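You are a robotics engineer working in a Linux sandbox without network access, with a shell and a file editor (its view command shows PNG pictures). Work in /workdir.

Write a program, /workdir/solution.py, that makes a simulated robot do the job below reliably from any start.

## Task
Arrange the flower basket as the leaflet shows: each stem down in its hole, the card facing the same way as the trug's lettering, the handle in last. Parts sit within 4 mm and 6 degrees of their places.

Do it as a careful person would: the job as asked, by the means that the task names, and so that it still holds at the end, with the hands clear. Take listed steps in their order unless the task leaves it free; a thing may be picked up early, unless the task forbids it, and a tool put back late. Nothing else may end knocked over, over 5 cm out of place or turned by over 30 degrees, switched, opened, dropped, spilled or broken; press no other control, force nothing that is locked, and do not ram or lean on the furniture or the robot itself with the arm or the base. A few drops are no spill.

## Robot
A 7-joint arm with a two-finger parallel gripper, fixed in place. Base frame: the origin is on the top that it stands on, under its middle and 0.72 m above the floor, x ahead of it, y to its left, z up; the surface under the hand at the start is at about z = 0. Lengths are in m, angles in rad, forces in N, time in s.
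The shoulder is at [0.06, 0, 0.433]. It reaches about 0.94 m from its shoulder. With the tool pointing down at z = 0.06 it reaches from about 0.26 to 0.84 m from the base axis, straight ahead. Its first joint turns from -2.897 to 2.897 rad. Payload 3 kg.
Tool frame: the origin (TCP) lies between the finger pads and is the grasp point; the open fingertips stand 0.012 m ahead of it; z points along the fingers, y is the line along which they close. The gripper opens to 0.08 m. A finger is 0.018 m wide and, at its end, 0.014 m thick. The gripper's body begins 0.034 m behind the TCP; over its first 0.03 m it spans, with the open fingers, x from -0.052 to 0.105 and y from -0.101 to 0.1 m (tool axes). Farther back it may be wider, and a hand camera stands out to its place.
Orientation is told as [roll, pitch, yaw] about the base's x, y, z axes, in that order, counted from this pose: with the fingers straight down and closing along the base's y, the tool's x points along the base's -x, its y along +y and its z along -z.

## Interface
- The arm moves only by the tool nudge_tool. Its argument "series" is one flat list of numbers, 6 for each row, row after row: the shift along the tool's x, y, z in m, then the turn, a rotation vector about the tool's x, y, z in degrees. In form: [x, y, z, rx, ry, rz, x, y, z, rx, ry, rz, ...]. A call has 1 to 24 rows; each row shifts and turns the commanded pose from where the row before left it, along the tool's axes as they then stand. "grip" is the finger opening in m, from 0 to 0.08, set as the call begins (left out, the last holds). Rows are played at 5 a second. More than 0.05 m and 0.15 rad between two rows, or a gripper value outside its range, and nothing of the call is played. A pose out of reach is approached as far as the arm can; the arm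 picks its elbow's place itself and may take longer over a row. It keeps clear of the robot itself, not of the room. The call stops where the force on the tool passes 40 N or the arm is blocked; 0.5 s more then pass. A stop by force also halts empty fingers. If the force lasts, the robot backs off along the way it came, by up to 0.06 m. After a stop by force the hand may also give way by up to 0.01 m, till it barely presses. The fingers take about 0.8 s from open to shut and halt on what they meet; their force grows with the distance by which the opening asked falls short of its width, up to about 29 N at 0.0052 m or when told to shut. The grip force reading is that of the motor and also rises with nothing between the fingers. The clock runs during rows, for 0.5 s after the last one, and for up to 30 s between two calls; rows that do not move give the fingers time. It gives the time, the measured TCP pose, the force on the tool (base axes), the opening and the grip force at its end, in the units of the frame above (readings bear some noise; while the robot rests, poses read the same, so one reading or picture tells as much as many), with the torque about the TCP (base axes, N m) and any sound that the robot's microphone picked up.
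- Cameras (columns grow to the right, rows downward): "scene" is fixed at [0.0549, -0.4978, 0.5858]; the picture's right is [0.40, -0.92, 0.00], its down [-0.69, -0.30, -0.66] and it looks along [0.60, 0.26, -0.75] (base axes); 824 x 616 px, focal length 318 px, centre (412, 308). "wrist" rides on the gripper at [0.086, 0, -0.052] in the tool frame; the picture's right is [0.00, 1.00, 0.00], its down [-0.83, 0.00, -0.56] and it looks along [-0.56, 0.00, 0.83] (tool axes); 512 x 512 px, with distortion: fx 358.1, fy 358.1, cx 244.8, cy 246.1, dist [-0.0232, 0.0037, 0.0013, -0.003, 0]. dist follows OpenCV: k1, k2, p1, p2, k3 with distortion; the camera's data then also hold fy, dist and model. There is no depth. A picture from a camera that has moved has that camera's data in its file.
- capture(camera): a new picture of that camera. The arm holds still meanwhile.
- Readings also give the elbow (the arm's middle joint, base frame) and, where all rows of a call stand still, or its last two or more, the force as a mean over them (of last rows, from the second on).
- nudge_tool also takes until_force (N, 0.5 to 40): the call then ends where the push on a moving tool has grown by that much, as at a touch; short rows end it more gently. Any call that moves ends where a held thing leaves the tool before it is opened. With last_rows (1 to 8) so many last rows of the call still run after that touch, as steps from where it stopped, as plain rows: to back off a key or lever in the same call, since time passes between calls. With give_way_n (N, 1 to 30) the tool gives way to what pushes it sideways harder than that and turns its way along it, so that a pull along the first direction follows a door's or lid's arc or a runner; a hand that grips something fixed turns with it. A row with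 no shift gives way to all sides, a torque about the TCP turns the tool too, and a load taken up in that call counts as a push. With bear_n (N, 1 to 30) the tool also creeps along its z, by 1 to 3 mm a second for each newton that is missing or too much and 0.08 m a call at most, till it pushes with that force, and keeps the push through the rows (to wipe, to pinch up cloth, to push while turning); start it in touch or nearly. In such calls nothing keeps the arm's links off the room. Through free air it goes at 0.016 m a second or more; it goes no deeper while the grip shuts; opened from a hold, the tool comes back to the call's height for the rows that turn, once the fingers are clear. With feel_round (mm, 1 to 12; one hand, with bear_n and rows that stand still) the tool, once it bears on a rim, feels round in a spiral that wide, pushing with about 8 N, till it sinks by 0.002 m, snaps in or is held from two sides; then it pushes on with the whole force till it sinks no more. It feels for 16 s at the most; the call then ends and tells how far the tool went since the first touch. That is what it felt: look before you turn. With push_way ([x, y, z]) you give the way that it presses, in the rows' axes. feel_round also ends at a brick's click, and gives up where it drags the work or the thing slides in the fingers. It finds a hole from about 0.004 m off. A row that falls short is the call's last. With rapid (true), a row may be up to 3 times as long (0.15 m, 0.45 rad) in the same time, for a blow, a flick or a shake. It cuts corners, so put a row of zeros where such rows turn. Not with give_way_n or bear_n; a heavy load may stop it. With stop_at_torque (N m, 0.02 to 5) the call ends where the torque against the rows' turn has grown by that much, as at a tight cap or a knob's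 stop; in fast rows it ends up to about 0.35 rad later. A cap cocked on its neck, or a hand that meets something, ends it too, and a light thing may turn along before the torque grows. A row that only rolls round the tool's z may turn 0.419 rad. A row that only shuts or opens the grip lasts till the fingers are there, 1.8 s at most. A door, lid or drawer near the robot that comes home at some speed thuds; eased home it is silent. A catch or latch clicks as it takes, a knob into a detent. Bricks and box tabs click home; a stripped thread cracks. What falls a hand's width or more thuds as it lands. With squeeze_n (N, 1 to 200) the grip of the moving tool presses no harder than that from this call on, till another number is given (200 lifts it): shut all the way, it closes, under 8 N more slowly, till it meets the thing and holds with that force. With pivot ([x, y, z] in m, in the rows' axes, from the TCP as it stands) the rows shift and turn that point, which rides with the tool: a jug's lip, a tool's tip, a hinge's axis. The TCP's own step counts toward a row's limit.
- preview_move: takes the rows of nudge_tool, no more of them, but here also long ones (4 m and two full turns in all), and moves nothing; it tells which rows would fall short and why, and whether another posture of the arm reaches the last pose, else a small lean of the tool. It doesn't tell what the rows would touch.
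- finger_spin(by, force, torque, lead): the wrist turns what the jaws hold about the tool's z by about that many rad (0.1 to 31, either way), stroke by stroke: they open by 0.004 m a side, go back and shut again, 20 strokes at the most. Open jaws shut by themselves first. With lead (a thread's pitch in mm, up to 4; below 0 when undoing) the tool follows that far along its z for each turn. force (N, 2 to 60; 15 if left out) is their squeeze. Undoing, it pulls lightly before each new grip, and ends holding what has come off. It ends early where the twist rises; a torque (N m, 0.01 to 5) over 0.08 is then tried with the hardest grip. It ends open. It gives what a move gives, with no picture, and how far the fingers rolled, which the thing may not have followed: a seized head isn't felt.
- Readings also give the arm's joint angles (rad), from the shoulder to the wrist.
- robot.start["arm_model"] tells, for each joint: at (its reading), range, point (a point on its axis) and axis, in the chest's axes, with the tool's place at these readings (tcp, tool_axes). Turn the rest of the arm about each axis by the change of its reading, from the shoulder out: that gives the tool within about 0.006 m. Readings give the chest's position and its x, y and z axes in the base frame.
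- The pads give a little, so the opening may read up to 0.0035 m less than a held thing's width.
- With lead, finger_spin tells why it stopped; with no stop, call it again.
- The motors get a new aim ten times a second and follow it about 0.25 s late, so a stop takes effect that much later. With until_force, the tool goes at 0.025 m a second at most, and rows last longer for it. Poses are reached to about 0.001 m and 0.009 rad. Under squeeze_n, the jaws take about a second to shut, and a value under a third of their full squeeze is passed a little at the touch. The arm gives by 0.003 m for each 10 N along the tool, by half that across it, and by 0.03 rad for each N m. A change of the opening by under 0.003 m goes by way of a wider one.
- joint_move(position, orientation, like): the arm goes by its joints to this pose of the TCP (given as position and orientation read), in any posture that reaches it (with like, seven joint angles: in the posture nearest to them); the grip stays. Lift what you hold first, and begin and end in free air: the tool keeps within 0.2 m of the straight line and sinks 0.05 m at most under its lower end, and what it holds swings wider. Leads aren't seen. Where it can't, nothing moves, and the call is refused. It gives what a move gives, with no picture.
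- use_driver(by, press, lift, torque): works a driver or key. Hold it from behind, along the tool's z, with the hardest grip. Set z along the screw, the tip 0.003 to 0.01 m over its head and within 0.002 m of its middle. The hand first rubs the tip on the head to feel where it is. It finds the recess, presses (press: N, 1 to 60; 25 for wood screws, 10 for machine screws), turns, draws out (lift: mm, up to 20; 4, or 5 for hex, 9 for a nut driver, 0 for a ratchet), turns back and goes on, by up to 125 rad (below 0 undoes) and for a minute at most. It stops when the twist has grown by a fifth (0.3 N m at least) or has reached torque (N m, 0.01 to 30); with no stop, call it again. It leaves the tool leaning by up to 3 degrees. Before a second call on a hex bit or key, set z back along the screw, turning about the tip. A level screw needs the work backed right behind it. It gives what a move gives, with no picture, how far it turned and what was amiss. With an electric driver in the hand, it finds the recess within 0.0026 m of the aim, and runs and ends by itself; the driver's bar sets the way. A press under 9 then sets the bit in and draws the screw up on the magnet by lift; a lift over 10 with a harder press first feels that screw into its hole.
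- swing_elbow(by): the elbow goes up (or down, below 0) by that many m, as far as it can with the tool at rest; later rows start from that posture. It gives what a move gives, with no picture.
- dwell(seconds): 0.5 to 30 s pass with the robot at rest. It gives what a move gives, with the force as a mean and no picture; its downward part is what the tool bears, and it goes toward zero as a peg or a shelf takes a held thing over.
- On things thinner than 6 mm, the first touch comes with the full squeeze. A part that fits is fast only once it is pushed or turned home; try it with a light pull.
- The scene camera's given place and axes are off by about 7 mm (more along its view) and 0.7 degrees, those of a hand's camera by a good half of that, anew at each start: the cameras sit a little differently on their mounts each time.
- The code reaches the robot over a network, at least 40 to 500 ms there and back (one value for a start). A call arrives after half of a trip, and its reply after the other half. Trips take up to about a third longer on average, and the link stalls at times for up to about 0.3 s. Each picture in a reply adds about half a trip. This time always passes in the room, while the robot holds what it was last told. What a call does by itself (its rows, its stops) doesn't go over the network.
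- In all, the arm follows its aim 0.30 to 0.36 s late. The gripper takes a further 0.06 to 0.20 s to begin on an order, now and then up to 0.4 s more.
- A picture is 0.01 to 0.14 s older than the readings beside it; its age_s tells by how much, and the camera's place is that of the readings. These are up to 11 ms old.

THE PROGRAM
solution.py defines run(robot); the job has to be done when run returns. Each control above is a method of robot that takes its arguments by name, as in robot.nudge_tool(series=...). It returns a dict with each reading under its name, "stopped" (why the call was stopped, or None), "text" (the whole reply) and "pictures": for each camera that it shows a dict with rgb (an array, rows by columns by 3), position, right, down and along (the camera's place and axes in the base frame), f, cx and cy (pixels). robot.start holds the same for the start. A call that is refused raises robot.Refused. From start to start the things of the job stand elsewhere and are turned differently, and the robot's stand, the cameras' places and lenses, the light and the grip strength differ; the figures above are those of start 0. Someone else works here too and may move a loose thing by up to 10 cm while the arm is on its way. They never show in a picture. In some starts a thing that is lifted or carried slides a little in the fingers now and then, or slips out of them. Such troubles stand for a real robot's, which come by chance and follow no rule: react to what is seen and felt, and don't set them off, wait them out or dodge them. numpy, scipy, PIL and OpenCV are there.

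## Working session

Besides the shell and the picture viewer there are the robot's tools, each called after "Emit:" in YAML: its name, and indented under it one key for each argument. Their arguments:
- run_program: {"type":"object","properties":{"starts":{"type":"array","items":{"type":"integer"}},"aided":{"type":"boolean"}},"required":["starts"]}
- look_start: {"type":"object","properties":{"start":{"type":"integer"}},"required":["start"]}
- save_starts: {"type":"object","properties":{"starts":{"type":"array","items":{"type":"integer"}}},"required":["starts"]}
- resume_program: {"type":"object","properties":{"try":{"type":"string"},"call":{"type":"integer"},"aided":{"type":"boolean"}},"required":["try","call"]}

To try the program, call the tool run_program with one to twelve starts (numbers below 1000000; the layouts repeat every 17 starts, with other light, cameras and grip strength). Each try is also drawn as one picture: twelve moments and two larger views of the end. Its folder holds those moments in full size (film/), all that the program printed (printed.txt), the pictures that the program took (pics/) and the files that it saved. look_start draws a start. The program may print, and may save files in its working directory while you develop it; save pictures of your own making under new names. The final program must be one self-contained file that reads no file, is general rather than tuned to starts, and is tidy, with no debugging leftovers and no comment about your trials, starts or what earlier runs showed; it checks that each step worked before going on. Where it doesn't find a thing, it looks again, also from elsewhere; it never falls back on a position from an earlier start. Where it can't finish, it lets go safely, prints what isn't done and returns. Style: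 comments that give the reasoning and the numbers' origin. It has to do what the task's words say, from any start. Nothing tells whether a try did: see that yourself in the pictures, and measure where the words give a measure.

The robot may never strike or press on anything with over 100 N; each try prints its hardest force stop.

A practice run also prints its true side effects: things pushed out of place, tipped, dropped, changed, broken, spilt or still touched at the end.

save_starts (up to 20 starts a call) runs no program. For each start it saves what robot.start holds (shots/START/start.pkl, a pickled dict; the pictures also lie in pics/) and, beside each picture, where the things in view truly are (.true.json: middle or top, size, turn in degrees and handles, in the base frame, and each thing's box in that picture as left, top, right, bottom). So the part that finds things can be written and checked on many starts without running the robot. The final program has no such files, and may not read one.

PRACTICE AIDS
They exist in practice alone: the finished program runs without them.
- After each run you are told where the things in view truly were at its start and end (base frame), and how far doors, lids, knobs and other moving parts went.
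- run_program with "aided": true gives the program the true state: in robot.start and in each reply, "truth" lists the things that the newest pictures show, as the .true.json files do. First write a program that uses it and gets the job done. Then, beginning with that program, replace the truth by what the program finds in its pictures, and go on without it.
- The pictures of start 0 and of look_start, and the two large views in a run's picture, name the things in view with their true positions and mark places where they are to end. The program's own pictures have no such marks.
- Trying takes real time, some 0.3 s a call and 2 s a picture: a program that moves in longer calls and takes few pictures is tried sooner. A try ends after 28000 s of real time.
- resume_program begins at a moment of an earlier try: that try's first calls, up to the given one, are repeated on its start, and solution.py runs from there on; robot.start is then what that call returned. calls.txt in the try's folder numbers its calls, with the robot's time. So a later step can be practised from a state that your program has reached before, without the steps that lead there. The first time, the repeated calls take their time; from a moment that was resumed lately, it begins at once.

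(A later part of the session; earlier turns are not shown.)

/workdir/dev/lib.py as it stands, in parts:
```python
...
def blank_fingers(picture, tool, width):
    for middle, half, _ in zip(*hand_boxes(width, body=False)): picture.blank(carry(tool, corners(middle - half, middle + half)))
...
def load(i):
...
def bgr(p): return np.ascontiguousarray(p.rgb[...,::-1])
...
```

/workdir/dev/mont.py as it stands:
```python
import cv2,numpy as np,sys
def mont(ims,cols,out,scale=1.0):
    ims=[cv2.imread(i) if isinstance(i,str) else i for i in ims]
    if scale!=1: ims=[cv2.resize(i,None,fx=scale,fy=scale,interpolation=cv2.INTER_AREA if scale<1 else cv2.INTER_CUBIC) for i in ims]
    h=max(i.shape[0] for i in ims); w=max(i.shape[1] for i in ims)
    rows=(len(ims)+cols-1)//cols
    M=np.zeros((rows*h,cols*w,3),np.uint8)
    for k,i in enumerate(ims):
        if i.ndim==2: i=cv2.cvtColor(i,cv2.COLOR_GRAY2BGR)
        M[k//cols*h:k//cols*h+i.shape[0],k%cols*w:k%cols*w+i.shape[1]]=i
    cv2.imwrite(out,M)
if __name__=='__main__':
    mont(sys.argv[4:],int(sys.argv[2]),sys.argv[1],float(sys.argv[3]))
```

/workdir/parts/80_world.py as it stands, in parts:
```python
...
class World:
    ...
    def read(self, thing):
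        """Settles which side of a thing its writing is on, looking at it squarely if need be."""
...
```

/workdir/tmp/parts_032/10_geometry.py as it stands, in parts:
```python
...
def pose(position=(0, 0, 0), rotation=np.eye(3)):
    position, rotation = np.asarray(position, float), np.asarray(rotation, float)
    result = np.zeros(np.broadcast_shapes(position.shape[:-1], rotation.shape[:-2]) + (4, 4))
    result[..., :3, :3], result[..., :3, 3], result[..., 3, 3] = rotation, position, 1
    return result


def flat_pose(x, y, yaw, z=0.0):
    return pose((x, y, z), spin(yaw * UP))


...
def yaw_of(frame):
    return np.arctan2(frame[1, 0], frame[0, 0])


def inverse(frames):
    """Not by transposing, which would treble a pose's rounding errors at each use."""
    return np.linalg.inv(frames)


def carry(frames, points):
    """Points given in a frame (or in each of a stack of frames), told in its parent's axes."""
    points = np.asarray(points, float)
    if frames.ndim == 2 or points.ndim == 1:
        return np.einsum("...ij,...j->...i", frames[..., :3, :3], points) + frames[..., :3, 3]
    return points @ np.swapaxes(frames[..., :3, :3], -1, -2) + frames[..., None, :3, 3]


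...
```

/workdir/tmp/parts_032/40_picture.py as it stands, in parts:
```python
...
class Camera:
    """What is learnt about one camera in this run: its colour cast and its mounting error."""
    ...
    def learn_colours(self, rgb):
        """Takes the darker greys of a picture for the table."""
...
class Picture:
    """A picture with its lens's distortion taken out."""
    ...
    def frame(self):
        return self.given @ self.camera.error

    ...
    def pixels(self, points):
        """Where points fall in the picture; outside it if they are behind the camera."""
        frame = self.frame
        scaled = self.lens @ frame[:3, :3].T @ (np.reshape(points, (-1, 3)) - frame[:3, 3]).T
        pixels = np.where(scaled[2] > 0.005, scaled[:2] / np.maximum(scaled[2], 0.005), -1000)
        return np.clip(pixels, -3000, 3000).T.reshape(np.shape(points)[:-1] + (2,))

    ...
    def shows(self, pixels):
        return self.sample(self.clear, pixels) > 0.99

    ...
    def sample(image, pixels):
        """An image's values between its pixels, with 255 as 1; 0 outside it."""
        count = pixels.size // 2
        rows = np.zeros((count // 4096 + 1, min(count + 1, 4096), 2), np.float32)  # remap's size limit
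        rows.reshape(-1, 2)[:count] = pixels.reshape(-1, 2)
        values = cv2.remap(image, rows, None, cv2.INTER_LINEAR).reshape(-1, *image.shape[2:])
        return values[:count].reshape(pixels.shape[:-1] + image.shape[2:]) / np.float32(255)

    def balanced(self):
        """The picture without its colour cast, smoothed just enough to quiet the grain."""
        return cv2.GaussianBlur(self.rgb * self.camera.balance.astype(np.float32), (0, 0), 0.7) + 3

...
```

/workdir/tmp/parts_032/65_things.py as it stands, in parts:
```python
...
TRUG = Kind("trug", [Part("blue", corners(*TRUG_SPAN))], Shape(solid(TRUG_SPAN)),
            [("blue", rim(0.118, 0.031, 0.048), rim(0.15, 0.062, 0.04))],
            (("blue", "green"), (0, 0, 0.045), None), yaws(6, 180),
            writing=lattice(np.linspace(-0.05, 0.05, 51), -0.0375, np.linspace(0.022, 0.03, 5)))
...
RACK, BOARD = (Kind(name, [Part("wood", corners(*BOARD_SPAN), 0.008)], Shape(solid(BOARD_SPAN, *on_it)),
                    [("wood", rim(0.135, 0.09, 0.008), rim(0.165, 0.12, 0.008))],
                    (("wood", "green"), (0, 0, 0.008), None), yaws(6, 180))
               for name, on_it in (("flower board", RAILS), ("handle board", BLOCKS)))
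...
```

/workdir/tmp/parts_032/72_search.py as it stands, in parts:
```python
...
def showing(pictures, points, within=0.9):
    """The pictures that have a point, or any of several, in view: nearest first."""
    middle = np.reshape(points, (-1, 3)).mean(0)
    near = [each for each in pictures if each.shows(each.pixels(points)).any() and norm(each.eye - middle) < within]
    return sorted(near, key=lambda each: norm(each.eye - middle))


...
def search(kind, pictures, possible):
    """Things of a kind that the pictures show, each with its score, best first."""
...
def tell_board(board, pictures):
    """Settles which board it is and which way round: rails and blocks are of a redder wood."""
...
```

Emit:
run_program:
  starts: [102,103,104,105,106,107,108,109,110,111,112,113]

```text
start 102: the program ran to its end; ended at 178 s after 103 calls; force stops 0; side effects: none; picture: runs/032_start102/film.png
truly, at the start (base frame, m): blue wooden trug middle [0.238, -0.425, 0.025], turned 6.0 degrees; green foam brick middle [0.205, -0.728, 0.037], turned -72.0 degrees; red chenille rose middle [0.465, -0.087, 0.01], turned -11.0 degrees; red chenille rose middle [0.356, -0.046, 0.023], turned 171.0 degrees; pink chenille rose middle [0.152, -0.256, 0.009], turned -171.0 degrees; pink chenille rose middle [0.431, -0.47, 0.015], turned -39.0 degrees; white chenille daisy middle [0.218, -0.119, 0.02], turned -5.0 degrees; white chenille daisy middle [0.415, -0.268, 0.012], turned -25.0 degrees; chenille lavender sprig middle [0.383, -0.094, 0.081], turned -90.0 degrees; chenille lavender sprig middle [0.382, -0.195, 0.081], turned -90.0 degrees; chenille sunflower middle [0.401, 0.038, 0.015], turned -99.0 degrees; greeting card pick middle [0.279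, -0.703, 0.045], turned -72.0 degrees; cane handle middle [0.324, -0.688, 0.109], turned -72.0 degrees
truly, at the end (base frame, m): blue wooden trug middle [0.238, -0.425, 0.025], turned 6.0 degrees; green foam brick middle [0.205, -0.728, 0.037], turned -72.0 degrees; red chenille rose middle [0.465, -0.087, 0.01], turned -11.0 degrees; red chenille rose middle [0.356, -0.046, 0.023], turned 171.0 degrees; pink chenille rose middle [0.152, -0.256, 0.009], turned -171.0 degrees; pink chenille rose middle [0.431, -0.47, 0.015], turned -39.0 degrees; white chenille daisy middle [0.218, -0.119, 0.02], turned -5.0 degrees; white chenille daisy middle [0.415, -0.268, 0.012], turned -25.0 degrees; chenille lavender sprig middle [0.383, -0.094, 0.081], turned -90.0 degrees; chenille lavender sprig middle [0.382, -0.195, 0.081], turned -90.0 degrees; chenille sunflower middle [0.401, 0.038, 0.015], turned -99.0 degrees; greeting card pick middle [0.279, -0.703, 0.045], turned -72.0 degrees; cane handle middle [0.324, -0.688, 0.109], turned -72.0 degrees
Giving up: the trug, the boards and the leaflet were not all found.
Not done: brick in the trug; card in hole 3 of the front row; pink rose in hole 2 of the front row; pink rose in hole 4 of the front row; red rose in hole 1 of the front row; red rose in hole 5 of the front row; daisy in hole 2 of the back row; daisy in hole 4 of the back row; sunflower in hole 3 of the back row; lavender in hole 1 of the back row; lavender in hole 5 of the back row; handle in the trug

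start 103: the program ran to its end; ended at 1395 s after 870 calls; force stops 0; side effects: none; picture: runs/032_start103/film.png
truly, at the start (base frame, m): blue wooden trug middle [0.363, 0.003, 0.025], turned -51.0 degrees; green foam brick middle [0.619, -0.2, 0.037], turned 107.0 degrees; red chenille rose middle [0.196, 0.021, 0.015], turned -34.0 degrees; red chenille rose middle [0.317, 0.316, 0.01], turned 13.0 degrees; pink chenille rose middle [0.301, -0.043, 0.015], turned 89.0 degrees; pink chenille rose middle [0.206, 0.442, 0.015], turned -111.0 degrees; white chenille daisy middle [0.39, 0.206, 0.012], turned -170.0 degrees; white chenille daisy middle [0.203, 0.114, 0.016], turned -50.0 degrees; chenille lavender sprig middle [0.196, 0.346, 0.081], turned -45.0 degrees; chenille lavender sprig middle [0.266, 0.273, 0.081], turned -45.0 degrees; chenille sunflower middle [0.124, 0.398, 0.019], turned -156.0 degrees; greeting card pick middle [0.688, -0.155, 0.045], turned -74.0 degrees; cane handle middle [0.733, -0.142, 0.109], turned -74.0 degrees; basket leaflet middle [0.5, 0.302, 0.133], turned -45.0 degrees; flower board middle [0.179, 0.257, 0.017], turned -45.0 degrees
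truly, at the end (base frame, m): blue wooden trug middle [0.363, 0.003, 0.025], turned -51.0 degrees; green foam brick middle [0.364, 0.004, 0.041], turned -51.0 degrees; red chenille rose middle [0.3, 0.055, 0.078], turned 106.0 degrees; red chenille rose middle [0.402, -0.069, 0.078], turned 16.0 degrees; pink chenille rose middle [0.376, -0.036, 0.078], turned 149.0 degrees; pink chenille rose middle [0.327, 0.024, 0.078], turned -3.0 degrees; white chenille daisy middle [0.402, -0.018, 0.096], turned -120.0 degrees; white chenille daisy middle [0.349, 0.046, 0.096], turned -61.0 degrees; chenille lavender sprig middle [0.328, 0.074, 0.114], turned -151.0 degrees; chenille lavender sprig middle [0.428, -0.05, 0.114], turned -89.0 degrees; chenille sunflower middle [0.375, 0.012, 0.113], turned -74.0 degrees; greeting card pick middle [0.349, -0.007, 0.079], turned -50.0 degrees; cane handle middle [0.363, 0.004, 0.123], turned 129.0 degrees
Trying again: the pink rose is no longer where it was.
Trying again: the red rose slipped out.
Trying again: the lavender is no longer where it was.
The basket is arranged.

start 104: the program ran to its end; ended at 1412 s after 869 calls; force stops 0; side effects: none; picture: runs/032_start104/film.png
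truly, at the start (base frame, m): blue wooden trug middle [0.33, 0.143, 0.025], turned -87.0 degrees; green foam brick middle [0.263, -0.148, 0.037], turned -94.0 degrees; red chenille rose middle [0.431, 0.48, 0.015], turned 149.0 degrees; red chenille rose middle [0.43, 0.172, 0.015], turned -48.0 degrees; pink chenille rose middle [0.315, 0.683, 0.036], turned 36.0 degrees; pink chenille rose middle [0.437, 0.382, 0.015], turned -174.0 degrees; white chenille daisy middle [0.283, 0.649, 0.011], turned 178.0 degrees; white chenille daisy middle [0.193, 0.16, 0.012], turned 171.0 degrees; chenille lavender sprig middle [0.378, 0.499, 0.081], turned -92.0 degrees; chenille lavender sprig middle [0.374, 0.398, 0.081], turned -92.0 degrees; chenille sunflower middle [0.398, 0.567, 0.019], turned 123.0 degrees; greeting card pick middle [0.341, -0.154, 0.045], turned -94.0 degrees; cane handle middle [0.388, -0.157, 0.109], turned -94.0 degrees; flower board middle [0.302, 0.45, 0.017], turned -92.0 degrees
truly, at the end (base frame, m): blue wooden trug middle [0.33, 0.143, 0.025], turned -87.0 degrees; green foam brick middle [0.328, 0.143, 0.041], turned 93.0 degrees; red chenille rose middle [0.308, 0.221, 0.078], turned -30.0 degrees; red chenille rose middle [0.317, 0.064, 0.078], turned -17.0 degrees; pink chenille rose middle [0.31, 0.182, 0.078], turned 90.0 degrees; pink chenille rose middle [0.315, 0.104, 0.078], turned -121.0 degrees; white chenille daisy middle [0.344, 0.182, 0.096], turned 30.0 degrees; white chenille daisy middle [0.348, 0.102, 0.096], turned 15.0 degrees; chenille lavender sprig middle [0.346, 0.062, 0.114], turned -122.0 degrees; chenille lavender sprig middle [0.338, 0.222, 0.114], turned -58.0 degrees; chenille sunflower middle [0.342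, 0.143, 0.113], turned -39.0 degrees; cane handle middle [0.327, 0.143, 0.123], turned -87.0 degrees; basket leaflet middle [0.568, 0.26, 0.133], turned -90.0 degrees; flower board middle [0.302, 0.45, 0.017], turned -92.0 degrees
Trying again: the red rose is no longer where it was.
Trying again: the red rose slipped out.
Trying again: the daisy slipped out.
The basket is arranged.

start 105: the program ran to its end; ended at 1263 s after 743 calls; force stops 0; side effects: none; picture: runs/032_start105/film.png
truly, at the start (base frame, m): blue wooden trug middle [0.225, 0.383, 0.025], turned 1.0 degrees; green foam brick middle [0.281, -0.062, 0.037], turned 115.0 degrees; red chenille rose middle [0.254, 0.49, 0.015], turned 53.0 degrees; red chenille rose middle [0.14, 0.818, 0.015], turned 175.0 degrees; pink chenille rose middle [0.394, 0.478, 0.015], turned 128.0 degrees; pink chenille rose middle [0.194, 0.712, 0.023], turned 66.0 degrees; white chenille daisy middle [0.168, 0.474, 0.012], turned -136.0 degrees; white chenille daisy middle [0.175, 0.292, 0.017], turned 15.0 degrees; chenille lavender sprig middle [0.388, 0.707, 0.081], turned -91.0 degrees; chenille lavender sprig middle [0.384, 0.606, 0.081], turned -91.0 degrees; chenille sunflower middle [0.205, 0.574, 0.019], turned -24.0 degrees; cane handle middle [0.373, 0.034, 0.109], turned -71.0 degrees; basket leaflet middle [0.556, 0.41, 0.133], turned -87.0 degrees; handle board middle [0.307, 0.011, 0.018], turned -71.0 degrees
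truly, at the end (base frame, m): blue wooden trug middle [0.225, 0.383, 0.025], turned 1.0 degrees; green foam brick middle [0.227, 0.385, 0.041], turned 1.0 degrees; red chenille rose middle [0.306, 0.371, 0.078], turned -43.0 degrees; red chenille rose middle [0.146, 0.367, 0.078], turned -27.0 degrees; pink chenille rose middle [0.186, 0.369, 0.078], turned 31.0 degrees; pink chenille rose middle [0.266, 0.369, 0.078], turned -106.0 degrees; white chenille daisy middle [0.269, 0.4, 0.096], turned -44.0 degrees; white chenille daisy middle [0.189, 0.4, 0.096], turned 13.0 degrees; chenille lavender sprig middle [0.309, 0.402, 0.114], turned -125.0 degrees; chenille lavender sprig middle [0.148, 0.401, 0.114], turned -120.0 degrees; chenille sunflower middle [0.223, 0.402, 0.113], turned -3.0 degrees; greeting card pick middle [0.227, 0.367, 0.079], turned 4.0 degrees; cane handle middle [0.225, 0.379, 0.123], turned 1.0 degrees; basket leaflet middle [0.556, 0.41, 0.133], turned -87.0 degrees; handle board middle [0.307, 0.011, 0.018], turned -71.0 degrees
The basket is arranged.

start 106: the program ran to its end; ended at 1248 s after 684 calls; force stops 0; side effects: none; picture: runs/032_start106/film.png
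truly, at the start (base frame, m): blue wooden trug middle [0.554, -0.09, 0.025], turned -54.0 degrees; green foam brick middle [0.703, -0.426, 0.037], turned -29.0 degrees; red chenille rose middle [0.308, -0.069, 0.015], turned -68.0 degrees; red chenille rose middle [0.47, 0.124, 0.015], turned 155.0 degrees; pink chenille rose middle [0.222, -0.002, 0.01], turned 55.0 degrees; pink chenille rose middle [0.538, 0.081, 0.015], turned -144.0 degrees; white chenille daisy middle [0.327, 0.086, 0.02], turned -125.0 degrees; white chenille daisy middle [0.376, 0.254, 0.012], turned -172.0 degrees; chenille lavender sprig middle [0.337, 0.204, 0.081], turned -45.0 degrees; chenille lavender sprig middle [0.408, 0.132, 0.081], turned -45.0 degrees; chenille sunflower middle [0.372, -0.167, 0.015], turned 102.0 degrees; greeting card pick middle [0.74, -0.357, 0.045], turned -29.0 degrees; cane handle middle [0.763, -0.316, 0.109], turned -29.0 degrees; basket leaflet middle [0.642, 0.161, 0.133], turned -45.0 degrees; flower board middle [0.32, 0.115, 0.017], turned -45.0 degrees
truly, at the end (base frame, m): blue wooden trug middle [0.554, -0.089, 0.025], turned -54.0 degrees; green foam brick middle [0.553, -0.089, 0.041], turned -54.0 degrees; red chenille rose middle [0.494, -0.033, 0.078], turned 77.0 degrees; red chenille rose middle [0.585, -0.164, 0.078], turned 16.0 degrees; pink chenille rose middle [0.564, -0.13, 0.078], turned -15.0 degrees; pink chenille rose middle [0.516, -0.067, 0.078], turned 15.0 degrees; white chenille daisy middle [0.588, -0.11, 0.096], turned -59.0 degrees; white chenille daisy middle [0.542, -0.049, 0.096], turned -107.0 degrees; chenille lavender sprig middle [0.613, -0.147, 0.114], turned -120.0 degrees; chenille lavender sprig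 middle [0.519, -0.012, 0.114], turned -139.0 degrees; chenille sunflower middle [0.563, -0.08, 0.113], turned -106.0 degrees; greeting card pick middle [0.538, -0.1, 0.079], turned -53.0 degrees; cane handle middle [0.553, -0.089, 0.123], turned 126.0 degrees; basket leaflet middle [0.642, 0.161, 0.133], turned -45.0 degrees
The basket is arranged.

start 107: the program ran to its end; ended at 853 s after 415 calls; force stops 0; side effects: none; picture: runs/032_start107/film.png
truly, at the start (base frame, m): blue wooden trug middle [0.12, 0.366, 0.025], turned 175.0 degrees; green foam brick middle [0.279, 0.043, 0.037], turned -71.0 degrees; red chenille rose middle [0.259, 0.546, 0.023], turned -180.0 degrees; red chenille rose middle [0.195, 0.286, 0.015], turned 40.0 degrees; pink chenille rose middle [0.352, 0.458, 0.015], turned 44.0 degrees; pink chenille rose middle [0.322, 0.282, 0.015], turned -68.0 degrees; white chenille daisy middle [0.198, 0.711, 0.015], turned -148.0 degrees; white chenille daisy middle [0.167, 0.594, 0.016], turned -113.0 degrees; chenille lavender sprig middle [0.377, 0.657, 0.081], turned -98.0 degrees; chenille lavender sprig middle [0.362, 0.557, 0.081], turned -98.0 degrees; chenille sunflower middle [0.416, 0.743, 0.019], turned -82.0 degrees; greeting card pick middle [0.353, 0.068, 0.045], turned -71.0 degrees; cane handle middle [0.397, 0.084, 0.109], turned -71.0 degrees
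truly, at the end (base frame, m): blue wooden trug middle [0.12, 0.366, 0.025], turned 174.0 degrees; green foam brick middle [0.122, 0.365, 0.041], turned -6.0 degrees; red chenille rose middle [0.259, 0.546, 0.023], turned -180.0 degrees; red chenille rose middle [0.195, 0.286, 0.015], turned 40.0 degrees; pink chenille rose middle [0.352, 0.458, 0.015], turned 44.0 degrees; pink chenille rose middle [0.322, 0.282, 0.015], turned -68.0 degrees; white chenille daisy middle [0.198, 0.711, 0.015], turned -148.0 degrees; white chenille daisy middle [0.167, 0.594, 0.016], turned -113.0 degrees; chenille lavender sprig middle [0.377, 0.657, 0.081], turned -98.0 degrees; chenille lavender sprig middle [0.362, 0.557, 0.081], turned -98.0 degrees; chenille sunflower middle [0.416, 0.743, 0.019], turned -82.0 degrees; greeting card pick middle [0.353, 0.068, 0.045], turned -71.0 degrees; cane handle middle [0.397, 0.084, 0.109], turned -71.0 degrees; basket leaflet middle [0.565, 0.473, 0.133], turned -87.0 degrees; handle board middle [0.331, 0.061, 0.018], turned -71.0 degrees
Trying again: the brick slipped out.
Trying again: no brick was found.
Trying again: no brick was found.
Giving up: no brick can be found.
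Not done: brick in the trug; card in hole 3 of the front row; pink rose in hole 2 of the front row; pink rose in hole 4 of the front row; red rose in hole 1 of the front row; red rose in hole 5 of the front row; daisy in hole 2 of the back row; daisy in hole 4 of the back row; sunflower in hole 3 of the back row; lavender in hole 1 of the back row; lavender in hole 5 of the back row; handle in the trug

start 108: the program ran to its end; ended at 1177 s after 665 calls; force stops 0; side effects: none; picture: runs/032_start108/film.png
truly, at the start (base frame, m): blue wooden trug middle [0.388, -0.034, 0.025], turned -139.0 degrees; green foam brick middle [0.462, -0.111, 0.029], turned 54.0 degrees; red chenille rose middle [0.484, 0.255, 0.015], turned -25.0 degrees; red chenille rose middle [0.542, 0.317, 0.015], turned -85.0 degrees; pink chenille rose middle [0.458, 0.155, 0.023], turned 53.0 degrees; pink chenille rose middle [0.341, 0.057, 0.015], turned 45.0 degrees; white chenille daisy middle [0.713, 0.35, 0.012], turned -122.0 degrees; white chenille daisy middle [0.758, 0.288, 0.016], turned 103.0 degrees; chenille lavender sprig middle [0.727, 0.152, 0.081], turned -137.0 degrees; chenille lavender sprig middle [0.651, 0.085, 0.081], turned -137.0 degrees; chenille sunflower middle [0.556, 0.029, 0.015], turned 86.0 degrees; greeting card pick middle [0.121, -0.236, 0.045], turned -136.0 degrees; cane handle middle [0.154, -0.27, 0.109], turned -136.0 degrees; basket leaflet middle [0.674, -0.13, 0.133], turned -136.0 degrees; flower board middle [0.639, 0.173, 0.017], turned -137.0 degrees
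truly, at the end (base frame, m): blue wooden trug middle [0.388, -0.034, 0.025], turned -139.0 degrees; green foam brick middle [0.386, -0.034, 0.041], turned 41.0 degrees; red chenille rose middle [0.436, 0.029, 0.078], turned -20.0 degrees; red chenille rose middle [0.316, -0.074, 0.078], turned -22.0 degrees; pink chenille rose middle [0.406, 0.005, 0.078], turned -135.0 degrees; pink chenille rose middle [0.346, -0.048, 0.078], turned -165.0 degrees; white chenille daisy middle [0.428, -0.018, 0.096], turned -89.0 degrees; white chenille daisy middle [0.368, -0.075, 0.096], turned -90.0 degrees; chenille lavender sprig middle [0.339, -0.099, 0.115], turned -62.0 degrees; chenille lavender sprig middle [0.457, 0.01, 0.114], turned -100.0 degrees; chenille sunflower middle [0.399, -0.045, 0.113], turned -23.0 degrees; greeting card pick middle [0.374, -0.021, 0.079], turned -138.0 degrees; cane handle middle [0.388, -0.035, 0.123], turned -138.0 degrees
Trying again: there is no room to set the daisy down as it is held.
The basket is arranged.

start 109: the program ran to its end; ended at 1677 s after 2497 calls; force stops 0; side effects: none; picture: runs/032_start109/film.png
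truly, at the start (base frame, m): blue wooden trug middle [0.392, 0.15, 0.025], turned 78.0 degrees; green foam brick middle [0.271, -0.216, 0.037], turned 65.0 degrees; red chenille rose middle [0.248, 0.536, 0.023], turned -1.0 degrees; red chenille rose middle [0.163, 0.524, 0.015], turned 40.0 degrees; pink chenille rose middle [0.212, 0.339, 0.015], turned 49.0 degrees; pink chenille rose middle [0.183, 0.134, 0.015], turned -42.0 degrees; white chenille daisy middle [0.195, 0.414, 0.011], turned -51.0 degrees; white chenille daisy middle [0.264, 0.193, 0.012], turned -30.0 degrees; chenille lavender sprig middle [0.408, 0.535, 0.081], turned -86.0 degrees; chenille lavender sprig middle [0.413, 0.434, 0.081], turned -86.0 degrees; chenille sunflower middle [0.293, 0.442, 0.036], turned -54.0 degrees; greeting card pick middle [0.352, -0.18, 0.045], turned -104.0 degrees; cane handle middle [0.398, -0.191, 0.109], turned -104.0 degrees; flower board middle [0.336, 0.48, 0.017], turned -86.0 degrees; basket leaflet middle [0.568, 0.26, 0.133], turned -90.0 degrees
truly, at the end (base frame, m): blue wooden trug middle [0.392, 0.15, 0.025], turned 78.0 degrees; green foam brick middle [0.392, 0.148, 0.041], turned -101.0 degrees; red chenille rose middle [0.423, 0.225, 0.078], turned -29.0 degrees; red chenille rose middle [0.393, 0.068, 0.078], turned 137.0 degrees; pink chenille rose middle [0.399, 0.107, 0.078], turned -180.0 degrees; pink chenille rose middle [0.416, 0.183, 0.078], turned -157.0 degrees; white chenille daisy middle [0.37, 0.114, 0.096], turned -74.0 degrees; white chenille daisy middle [0.385, 0.189, 0.096], turned 106.0 degrees; chenille lavender sprig middle [0.395, 0.232, 0.114], turned -18.0 degrees; chenille lavender sprig middle [0.359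, 0.076, 0.114], turned -106.0 degrees; chenille sunflower middle [0.373, 0.153, 0.113], turned -73.0 degrees; greeting card pick middle [0.41, 0.145, 0.079], turned 79.0 degrees; cane handle middle [0.392, 0.149, 0.123], turned -102.0 degrees; basket leaflet middle [0.568, 0.26, 0.133], turned -90.0 degrees; handle board middle [0.329, -0.174, 0.018], turned -104.0 degrees
Trying again: the pink rose is not where it was put.
Trying again: the trug is no longer where it was.
Trying again: the daisy is no longer where it was.
The basket is arranged.

start 110: the program ran to its end; ended at 1295 s after 794 calls; force stops 0; side effects: none; picture: runs/032_start110/film.png
truly, at the start (base frame, m): blue wooden trug middle [0.355, 0.256, 0.025], turned -83.0 degrees; green foam brick middle [0.349, -0.098, 0.037], turned 92.0 degrees; red chenille rose middle [0.148, 0.636, 0.015], turned -1.0 degrees; red chenille rose middle [0.36, 0.73, 0.015], turned 119.0 degrees; pink chenille rose middle [0.214, 0.717, 0.015], turned -128.0 degrees; pink chenille rose middle [0.201, 0.388, 0.015], turned 102.0 degrees; white chenille daisy middle [0.35, 0.583, 0.06], turned 6.0 degrees; white chenille daisy middle [0.225, 0.314, 0.012], turned 160.0 degrees; chenille lavender sprig middle [0.384, 0.607, 0.08], turned -90.0 degrees; chenille lavender sprig middle [0.381, 0.505, 0.081], turned -90.0 degrees; chenille sunflower middle [0.417, 0.436, 0.03], turned -90.0 degrees; greeting card pick middle [0.425, -0.085, 0.045], turned -102.0 degrees; cane handle middle [0.471, -0.095, 0.109], turned -102.0 degrees; flower board middle [0.308, 0.555, 0.017], turned -90.0 degrees
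truly, at the end (base frame, m): blue wooden trug middle [0.354, 0.256, 0.025], turned -83.0 degrees; green foam brick middle [0.353, 0.258, 0.041], turned 97.0 degrees; red chenille rose middle [0.328, 0.336, 0.078], turned 30.0 degrees; red chenille rose middle [0.345, 0.176, 0.078], turned -135.0 degrees; pink chenille rose middle [0.331, 0.294, 0.078], turned 58.0 degrees; pink chenille rose middle [0.341, 0.215, 0.078], turned -123.0 degrees; white chenille daisy middle [0.363, 0.297, 0.096], turned -129.0 degrees; white chenille daisy middle [0.374, 0.218, 0.096], turned -60.0 degrees; chenille lavender sprig middle [0.359, 0.336, 0.114], turned -178.0 degrees; chenille lavender sprig middle [0.38, 0.181, 0.115], turned 136.0 degrees; chenille sunflower middle [0.372, 0.259, 0.113], turned -59.0 degrees; greeting card pick middle [0.335, 0.257, 0.079], turned -85.0 degrees; cane handle middle [0.354, 0.257, 0.123], turned 97.0 degrees; flower board middle [0.308, 0.554, 0.017], turned -90.0 degrees; basket leaflet middle [0.573, 0.35, 0.133], turned -91.0 degrees
Trying again: the red rose is no longer where it was.
The basket is arranged.

start 111: the program ran to its end; ended at 417 s after 219 calls; force stops 0; side effects: none; picture: runs/032_start111/film.png
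truly, at the start (base frame, m): blue wooden trug middle [0.373, 0.046, 0.025], turned -132.0 degrees; green foam brick middle [0.139, -0.245, 0.037], turned 33.0 degrees; red chenille rose middle [0.576, 0.115, 0.023], turned -169.0 degrees; red chenille rose middle [0.33, 0.238, 0.015], turned 178.0 degrees; pink chenille rose middle [0.769, 0.32, 0.023], turned -112.0 degrees; pink chenille rose middle [0.508, 0.268, 0.044], turned 39.0 degrees; white chenille daisy middle [0.781, 0.179, 0.012], turned 34.0 degrees; white chenille daisy middle [0.523, 0.389, 0.016], turned -135.0 degrees; chenille lavender sprig middle [0.699, 0.252, 0.081], turned -134.0 degrees; chenille lavender sprig middle [0.628, 0.181, 0.081], turned -134.0 degrees; chenille sunflower middle [0.345, 0.309, 0.015], turned 125.0 degrees; cane handle middle [0.239, -0.315, 0.109], turned -147.0 degrees; basket leaflet middle [0.612, -0.114, 0.133], turned -135.0 degrees
truly, at the end (base frame, m): blue wooden trug middle [0.373, 0.046, 0.025], turned -132.0 degrees; green foam brick middle [0.19, -0.242, 0.037], turned 32.0 degrees; red chenille rose middle [0.576, 0.115, 0.023], turned -169.0 degrees; pink chenille rose middle [0.508, 0.268, 0.044], turned 39.0 degrees; white chenille daisy middle [0.781, 0.179, 0.012], turned 34.0 degrees; white chenille daisy middle [0.523, 0.389, 0.016], turned -135.0 degrees; chenille lavender sprig middle [0.628, 0.181, 0.081], turned -134.0 degrees; chenille sunflower middle [0.345, 0.309, 0.015], turned 125.0 degrees; greeting card pick middle [0.214, -0.275, 0.045], turned -147.0 degrees; cane handle middle [0.239, -0.315, 0.109], turned -147.0 degrees; handle board middle [0.201, -0.256, 0.018], turned -147.0 degrees
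Trying again: the brick is no longer where it was.
Trying again: the brick is out of the hand's reach.
Trying again: the brick is out of the hand's reach.
Trying again: the brick is out of the hand's reach.
Trying again: the brick is out of the hand's reach.
Trying again: the brick is out of the hand's reach.
Trying again: the brick is out of the hand's reach.
Trying again: the brick is out of the hand's reach.
Trying again: the brick is out of the hand's reach.
Trying again: the brick is out of the hand's reach.
Giving up: a step failed too often.
Not done: brick in the trug; card in hole 3 of the front row; pink rose in hole 2 of the front row; pink rose in hole 4 of the front row; red rose in hole 1 of the front row; red rose in hole 5 of the front row; daisy in hole 2 of the back row; daisy in hole 4 of the back row; sunflower in hole 3 of the back row; lavender in hole 1 of the back row; lavender in hole 5 of the back row; handle in the trug

start 112: the program ran to its end; ended at 1756 s after 1082 calls; force stops 1, the hardest at 40 N; side effects: basket daisy is still touched; picture: runs/032_start112/film.png
truly, at the start (base frame, m): blue wooden trug middle [0.502, 0.269, 0.025], turned -103.0 degrees; green foam brick middle [0.778, 0.284, 0.037], turned -12.0 degrees; red chenille rose middle [0.285, 0.424, 0.023], turned -1.0 degrees; red chenille rose middle [0.264, 0.371, 0.023], turned 27.0 degrees; pink chenille rose middle [0.386, 0.177, 0.015], turned 99.0 degrees; pink chenille rose middle [0.335, 0.389, 0.015], turned -146.0 degrees; white chenille daisy middle [0.267, 0.183, 0.012], turned 119.0 degrees; white chenille daisy middle [0.025, 0.27, 0.016], turned -86.0 degrees; chenille lavender sprig middle [0.094, 0.383, 0.081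], turned 0.0 degrees; chenille lavender sprig middle [0.195, 0.382, 0.081], turned 0.0 degrees; chenille sunflower middle [-0.026, 0.339, 0.019], turned -151.0 degrees; greeting card pick middle [0.777, 0.376, 0.045], turned 13.0 degrees; cane handle middle [0.766, 0.422, 0.109], turned 13.0 degrees
truly, at the end (base frame, m): blue wooden trug middle [0.502, 0.269, 0.025], turned -103.0 degrees; green foam brick middle [0.503, 0.269, 0.041], turned -103.0 degrees; red chenille rose middle [0.506, 0.35, 0.078], turned -61.0 degrees; red chenille rose middle [0.469, 0.195, 0.078], turned 165.0 degrees; pink chenille rose middle [0.479, 0.233, 0.078], turned -164.0 degrees; pink chenille rose middle [0.497, 0.311, 0.078], turned -77.0 degrees; white chenille daisy middle [0.529, 0.305, 0.096], turned -94.0 degrees; chenille lavender sprig middle [0.195, 0.381, 0.081], turned 0.0 degrees; greeting card pick middle [0.485, 0.273, 0.079], turned -104.0 degrees; cane handle middle [0.767, 0.422, 0.109], turned 13.0 degrees; basket leaflet middle [0.34, 0.568, 0.133], turned 0.0 degrees; flower board middle [0.145, 0.308, 0.017], turned 0.0 degrees
Trying again: the card is not in its place.
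Trying again: no card was found.
Trying again: no card was found.
Trying again: the fingers did not get the daisy.
Trying again: no daisy was found.
Trying again: no daisy was found.
Giving up: no daisy can be found.
Not done: daisy in hole 4 of the back row; sunflower in hole 3 of the back row; lavender in hole 1 of the back row; lavender in hole 5 of the back row; handle in the trug

start 113: the program ran to its end; ended at 1325 s after 754 calls; force stops 0; side effects: none; picture: runs/032_start113/film.png
truly, at the start (base frame, m): blue wooden trug middle [0.433, -0.015, 0.025], turned -133.0 degrees; green foam brick middle [0.211, -0.317, 0.037], turned -144.0 degrees; red chenille rose middle [0.779, 0.233, 0.023], turned -112.0 degrees; red chenille rose middle [0.333, 0.081, 0.015], turned -59.0 degrees; pink chenille rose middle [0.783, 0.361, 0.015], turned 134.0 degrees; pink chenille rose middle [0.403, 0.103, 0.015], turned -121.0 degrees; white chenille daisy middle [0.461, 0.16, 0.016], turned 75.0 degrees; white chenille daisy middle [0.593, 0.081, 0.016], turned 144.0 degrees; chenille lavender sprig middle [0.736, 0.199, 0.081], turned -134.0 degrees; chenille lavender sprig middle [0.665, 0.127, 0.081], turned -134.0 degrees; chenille sunflower middle [0.531, -0.062, 0.015], turned 145.0 degrees; greeting card pick middle [0.308, -0.322, 0.045], turned -117.0 degrees; cane handle middle [0.35, -0.344, 0.109], turned -117.0 degrees; basket leaflet middle [0.691, -0.112, 0.133], turned -135.0 degrees; handle board middle [0.288, -0.312, 0.018], turned -117.0 degrees
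truly, at the end (base frame, m): blue wooden trug middle [0.433, -0.015, 0.025], turned -133.0 degrees; green foam brick middle [0.432, -0.015, 0.041], turned -133.0 degrees; red chenille rose middle [0.366, -0.062, 0.078], turned 120.0 degrees; red chenille rose middle [0.475, 0.053, 0.078], turned -31.0 degrees; pink chenille rose middle [0.447, 0.025, 0.078], turned -76.0 degrees; pink chenille rose middle [0.392, -0.034, 0.078], turned -165.0 degrees; white chenille daisy middle [0.416, -0.057, 0.096], turned 179.0 degrees; white chenille daisy middle [0.47, 0.001, 0.096], turned 135.0 degrees; chenille lavender sprig middle [0.5, 0.035, 0.114], turned -114.0 degrees; chenille lavender sprig middle [0.388, -0.087, 0.114], turned 151.0 degrees; chenille sunflower middle [0.444, -0.028, 0.113], turned -105.0 degrees; greeting card pick middle [0.419, -0.004, 0.079], turned -132.0 degrees; cane handle middle [0.434, -0.014, 0.123], turned 48.0 degrees; basket leaflet middle [0.691, -0.112, 0.133], turned -135.0 degrees; flower board middle [0.646, 0.214, 0.017], turned -134.0 degrees
Trying again: the daisy slipped out.
The basket is arranged.
```

```bash
cd /workdir; head -c 900 runs/032_start102/calls.txt; ls runs/032_start102/pics | grep png | tr '\n' ' '; cat >> dev/lib.py <<'EOF'
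def raw_pics(run,cam=None,which='wrist'):
    cam=cam or Camera(); out={}
    for f in sorted(glob.glob(f'/workdir/runs/{run}/pics/*_{which}.png'),key=lambda f:int(os.path.basename(f).split('_')[0]))[1:]:
        j=json.load(open(f[:-3]+'json')); j['rgb']=cv2.imread(f)[...,::-1]; p=Picture(j,cam); p.call=int(os.path.basename(f).split('_')[0])
        if which=='wrist':
            m=pose((0.086,0,-0.052),Rotation.from_matrix(np.array([[0,1,0],[-0.83,0,-0.56],[-0.56,0,0.83]]).T).as_matrix())
            p.tool=p.given@inverse(m); blank_fingers(p,p.tool,0.08)
        out[p.call]=p
    return out
EOF
cat > tmp/g1.py <<'EOF'
exec(open('/workdir/dev/lib.py').read())
P=raw_pics('032_start102'); pics=list(P.values())
print(pics[0].camera.balance)
for k in (TRUG,RACK):
    for f,t in search(k,pics,off_stand): print(k.name,round(f,2),t.frame[:3,3],np.degrees(yaw_of(t.frame)), tell_board(t,pics) if k is RACK else '', t.kind.name)
ims=[cv2.resize(bgr(p),(256,256)) for p in pics[:18]]
cv2.imwrite('/workdir/tmp/a.png',np.vstack([np.hstack(ims[i:i+6]) for i in (0,6,12)]))
EOF
export OMP_NUM_THREADS=1; python3 -W ignore tmp/g1.py
```

```text
1 0.2 s capture
2 1.9 s nudge_tool
3 2.8 s preview_move
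4 4.9 s nudge_tool
5 8.1 s nudge_tool
6 10.3 s nudge_tool
7 12.8 s joint_move
8 15.2 s joint_move
9 17.1 s nudge_tool
10 19.5 s nudge_tool
11 19.6 s capture
12 20.4 s preview_move
13 23.2 s nudge_tool
14 24.9 s nudge_tool
15 26.8 s joint_move
16 29.0 s joint_move
17 31.1 s nudge_tool
18 34.1 s nudge_tool
19 34.3 s capture
20 34.9 s preview_move
21 37.3 s joint_move
22 37.4 s capture
23 38.4 s preview_move
24 41.2 s nudge_tool
25 43.3 s nudge_tool
26 45.6 s joint_move
27 49.2 s nudge_tool
28 52.2 s nudge_tool
29 52.3 s capture
30 52.9 s preview_move
31 55.2 s joint_move
32 57.6 s joint_move
33 57.8 s capture
34 58.0 s capture
35 59.1 s preview_move
36 61.6 s joint_move
37 61.7 s capture
38 62.5 s capture
39 63.8 s preview_move
40 66.4 s nudge_tool
41 68.8 s nudge_tool
42 70.8 s nudge_tool
43 74.9 s joint_move
44 76.0 s nudge_tool
45 000_scene.png 000_wrist.png 001_scene.png 013_wrist.png 024_wrist.png 027_wrist.png 036_wrist.png 041_wrist.png 042_scene.png 045_wrist.png 046_scene.png 058_wrist.png 073_wrist.png 077_wrist.png 092_wrist.png 095_wrist.png 096_scene.png 103_wrist.png 111_wrist.png 119_wrist.png 124_wrist.png [1.0538 1.     0.9079]
trug 0.65 [ 0.3745  0.2961 -0.    ] 0.4358088742099266  trug
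trug 0.49 [-0.4536  0.0387  0.    ] 34.35665992099527  trug
trug 0.46 [0.4653 0.2094 0.    ] 80.77826630628255  trug
flower board 0.87 [ 0.2998 -0.143   0.    ] 90.24554219228264 0.5708189181044199 flower board
flower board 0.73 [ 0.2578 -0.71   -0.    ] 107.36959107429055 0.5032700742489777 handle board
flower board 0.52 [0.1438 0.9239 0.    ] 4.2378275699693955 0.0995106588063127 handle board
flower board 0.49 [0.5749 0.3005 0.    ] 96.56263596749352 0.12171646233655 handle boardTraceback (most recent call last):
  File "/workdir/tmp/g1.py", line 7, in <module>
    cv2.imwrite('/workdir/tmp/a.png',np.vstack([np.hstack(ims[i:i+6]) for i in (0,6,12)]))
                                     ~~~~~~~~~^^^^^^^^^^^^^^^^^^^^^^^^^^^^^^^^^^^^^^^^^^^
    return _nx.concatenate(arrs, 0, dtype=dtype, casting=casting)
           ~~~~~~~~~~~~~~~^^^^^^^^^^^^^^^^^^^^^^^^^^^^^^^^^^^^^^^
ValueError: all the input array dimensions except for the concatenation axis must match exactly, but along dimension 1, the array at index 0 has size 1536 and the array at index 2 has size 768
```

View /workdir/tmp/a.png

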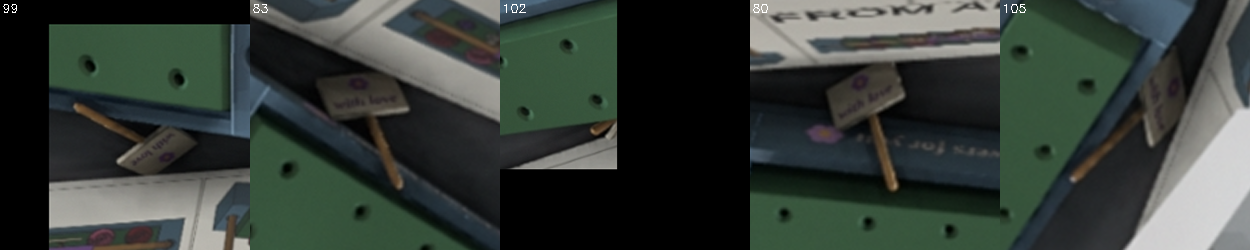

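```bash
cd /workdir; cat > tmp/g1.py <<'EOF'
exec(open('/workdir/dev/lib.py').read())
P=raw_pics('032_start102'); pics=list(P.values())
T=flat_pose(0.238,-0.425,np.radians(6))
V=showing(pics,T[:3,3])[:4]
for p in V:
    px=p.pixels(carry(T,TRUG.marks[0][1])); px=px[p.shows(px)]
    hsv=cv2.cvtColor(255*p.sample(p.balanced(),px)[None],cv2.COLOR_RGB2HSV)[0]; print(p.call,np.percentile(hsv,(10,50,90),axis=0).round(2).tolist())
for p in pics:
    c=Camera(); c.learn_colours(p.rgb); print(p.call,c.balance)
V=[pics[0]]+V
cv2.imwrite('/workdir/tmp/a.png',np.vstack([np.hstack([cv2.resize(f(p),(300,300)) for p in V]) for f in (bgr,maskim)]))
EOF
export OMP_NUM_THREADS=1; python3 -W ignore tmp/g1.py
```

```text
24 [[205.0, 0.37, 96.02], [205.78, 0.38, 143.51], [207.3, 0.42, 157.78]]
95 [[204.4, 0.32, 102.2], [204.89, 0.38, 156.13], [206.94, 0.44, 168.07]]
27 [[204.53, 0.31, 83.06], [206.42, 0.42, 100.22], [207.66, 0.45, 139.51]]
13 [1.0538 1.     0.9079]
24 [1.1471 1.     0.8507]
27 [1.1562 1.     0.8571]
36 [1.1471 1.     0.8558]
41 [1.0398 1.     0.9697]
45 [1.137  1.     0.8571]
58 [1.1528 1.     0.8462]
73 [1.0464 1.     0.9627]
77 [1.044  1.     0.9272]
92 [1.1515 1.     0.8511]
95 [1.1494 1.     0.8529]
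103 [1.1467 1.     0.8606]
111 [1.1489 1.     0.8621]
119 [1.1026 1.     0.8621]
124 [1.1    1.     0.9152]
```

View /workdir/tmp/a.png

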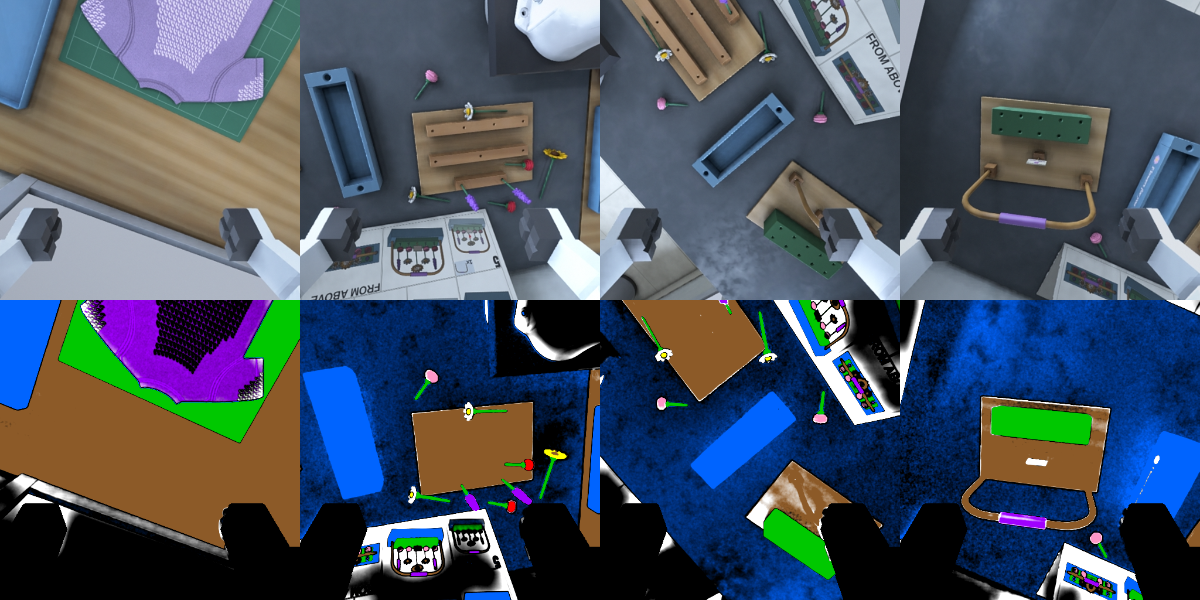

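```bash
cd /workdir; cat > tmp/g2.py <<'EOF'
exec(open('/workdir/dev/lib.py').read())
def learn(rgbs):
    pixels=np.concatenate([r[::4,::4].reshape(-1,3) for r in rgbs])+1.0; b=np.ones(3)
    for even in (0.6,0.8):
        q=pixels*b; top=q.max(1); grey=pixels[(q.min(1)>even*top)&(top>30)]
        grey=grey[grey[:,1]<1.5*np.percentile(grey[:,1],15)]; b=np.median(grey[:,1:2]/grey,0)
    return b
for d in sorted(glob.glob('/workdir/runs/03[02]_start*')+glob.glob('/workdir/runs/02[5-9]_start*')):
    F=sorted(glob.glob(d+'/pics/*_wrist.png'),key=lambda f:int(os.path.basename(f).split('_')[0]))[:14]
    if len(glob.glob(d+'/pics/*_scene.png'))<2: continue
    R=[cv2.imread(f)[...,::-1] for f in F]; c=Camera(); c.learn_colours(R[1])
    S=[cv2.imread(f)[...,::-1] for f in sorted(glob.glob(d+'/pics/*_scene.png'))[1:2]]; s=Camera(); s.learn_colours(S[0])
    print(d[-12:],c.balance[::2].round(2),learn(R[:1])[::2].round(2),learn(R[:6])[::2].round(2),learn(R)[::2].round(2),'|',s.balance[::2].round(2),learn(S)[::2].round(2))
EOF
export OMP_NUM_THREADS=1; python3 -W ignore tmp/g2.py | tail -45
```

```text
/025_start73 [1.08 0.98] [1.08 0.99] [1.08 0.98] [1.08 0.98] | [1.06 0.97] [1.06 0.97]
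/025_start74 [1.03 1.  ] [1.03 1.  ] [1.04 1.  ] [1.03 1.  ] | [1.03 0.98] [1.03 0.98]
/025_start75 [1.12 0.95] [1.11 0.97] [1.11 0.96] [1.11 0.96] | [1.11 0.95] [1.11 0.95]
/025_start76 [1.02 0.99] [1.03 0.99] [1.03 0.98] [1.03 0.98] | [1.05 0.97] [1.05 0.97]
/025_start77 [1.02 1.03] [1.02 1.04] [1.02 1.03] [1.02 1.03] | [1.01 1.03] [1.01 1.03]
/025_start78 [1.03 1.  ] [1.03 1.  ] [1.02 1.01] [1.02 1.01] | [1.02 1.  ] [1.02 1.  ]
/025_start79 [1.   0.98] [1.   0.99] [1.   0.98] [1.   0.98] | [1.03 1.  ] [1.03 1.  ]
/025_start80 [0.96 1.03] [0.96 1.04] [0.96 1.04] [0.96 1.03] | [1.04 0.99] [1.04 0.99]
/025_start81 [1.11 0.93] [1.11 0.94] [1.11 0.94] [1.11 0.94] | [1.09 0.94] [1.1  0.94]
/025_start82 [1.09 0.98] [1.08 1.  ] [1.09 0.99] [1.09 0.99] | [1.13 0.97] [1.13 0.97]
/025_start83 [1.08 0.95] [1.03 1.03] [1.07 0.95] [1.07 0.95] | [1.08 0.96] [1.08 0.96]
/025_start84 [1.06 1.05] [1.06 1.05] [1.06 1.05] [1.07 1.05] | [1.05 1.01] [1.05 1.01]
/028_start85 [1.03 1.01] [1.05 1.  ] [1.04 1.  ] [1.04 1.  ] | [1.02 0.99] [1.02 1.  ]
/028_start86 [1.08 1.  ] [1.09 1.02] [1.09 1.  ] [1.09 1.  ] | [1.07 0.98] [1.07 0.98]
/028_start87 [1.05 0.86] [1.04 0.88] [1.05 0.87] [1.05 0.87] | [1.1  0.89] [1.1  0.89]
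/028_start88 [1.08 0.99] [1.08 0.99] [1.08 0.99] [1.08 0.99] | [1.06 0.97] [1.07 0.97]
/028_start89 [1.07 0.97] [1.07 0.98] [1.06 0.98] [1.07 0.98] | [1.03 1.  ] [1.03 1.  ]
/028_start90 [1.08 1.  ] [1.08 1.  ] [1.08 1.  ] [1.08 1.  ] | [1.06 1.  ] [1.06 1.  ]
/028_start91 [1.   1.03] [1.   1.03] [1.   1.03] [1.   1.03] | [1.02 1.  ] [1.02 1.  ]
/028_start92 [1.05 0.95] [1.05 0.95] [1.05 0.95] [1.05 0.96] | [1.04 0.95] [1.04 0.95]
/028_start93 [1.09 0.96] [1.08 0.98] [1.09 0.97] [1.09 0.97] | [1.06 0.97] [1.06 0.97]
/028_start94 [1.06 0.99] [1.06 0.99] [1.06 0.99] [1.06 0.98] | [1.03 1.  ] [1.03 1.  ]
/028_start95 [1.07 0.98] [1.08 0.97] [1.08 0.97] [1.08 0.97] | [1.05 0.99] [1.05 0.99]
/028_start96 [1.08 0.94] [1.08 0.93] [1.08 0.93] [1.08 0.94] | [1.17 0.91] [1.18 0.9 ]
030_start100 [1.08 1.  ] [1.08 0.99] [1.08 1.  ] [1.08 1.  ] | [1.09 0.98] [1.09 0.98]
030_start101 [1.01 0.99] [1.01 0.99] [1.01 0.99] [1.01 0.99] | [1.   0.98] [1.   0.98]
/030_start86 [1.08 1.  ] [1.09 1.02] [1.09 1.  ] [1.09 1.  ] | [1.07 0.98] [1.07 0.98]
/030_start88 [1.08 0.99] [1.08 0.99] [1.08 0.99] [1.08 0.99] | [1.06 0.97] [1.07 0.97]
/030_start92 [1.05 0.95] [1.05 0.95] [1.06 0.95] [1.05 0.96] | [1.04 0.95] [1.04 0.95]
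/030_start93 [1.09 0.96] [1.08 0.98] [1.09 0.97] [1.09 0.97] | [1.06 0.97] [1.06 0.97]
/030_start97 [1.12 0.92] [1.12 0.92] [1.12 0.92] [1.12 0.92] | [1.07 0.99] [1.07 0.99]
/030_start98 [1.03 1.  ] [1.03 1.  ] [1.04 0.99] [1.04 0.99] | [1.11 0.94] [1.12 0.94]
/030_start99 [1.05 0.96] [1.06 0.96] [1.06 0.96] [1.06 0.96] | [1.03 0.97] [1.04 0.97]
032_start102 [1.05 0.91] [1.16 0.84] [1.16 0.85] [1.16 0.85] | [1.13 0.87] [1.14 0.86]
032_start103 [1.02 1.04] [1.   1.05] [1.   1.04] [1.01 1.04] | [0.99 1.03] [0.99 1.03]
032_start104 [1.12 0.96] [1.12 0.96] [1.12 0.96] [1.12 0.97] | [1.07 1.  ] [1.07 1.  ]
032_start105 [1.05 1.  ] [1.05 1.  ] [1.06 0.99] [1.06 1.  ] | [1.03 1.  ] [1.03 1.  ]
032_start106 [1.04 0.97] [1.05 0.97] [1.05 0.97] [1.05 0.97] | [1.06 0.93] [1.06 0.93]
032_start107 [1.15 0.9 ] [1.17 0.89] [1.17 0.89] [1.17 0.9 ] | [1.06 0.95] [1.06 0.95]
032_start108 [1.04 0.96] [1.04 0.97] [1.05 0.96] [1.05 0.96] | [1.05 0.95] [1.05 0.95]
032_start109 [1.07 1.01] [1.07 1.03] [1.07 1.02] [1.07 1.02] | [1.09 1.  ] [1.09 1.  ]
032_start110 [1.09 0.93] [1.09 0.93] [1.09 0.93] [1.09 0.93] | [1.06 0.95] [1.06 0.95]
032_start111 [1.06 1.01] [1.06 1.01] [1.06 1.01] [1.06 1.01] | [1.03 1.  ] [1.03 1.  ]
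032_start112 [1.1  0.96] [1.11 0.95] [1.11 0.96] [1.11 0.96] | [1.09 0.97] [1.09 0.97]
032_start113 [1.01 1.02] [1.   1.03] [1.01 1.02] [1.01 1.02] | [1.07 1.  ] [1.07 1.  ]
```

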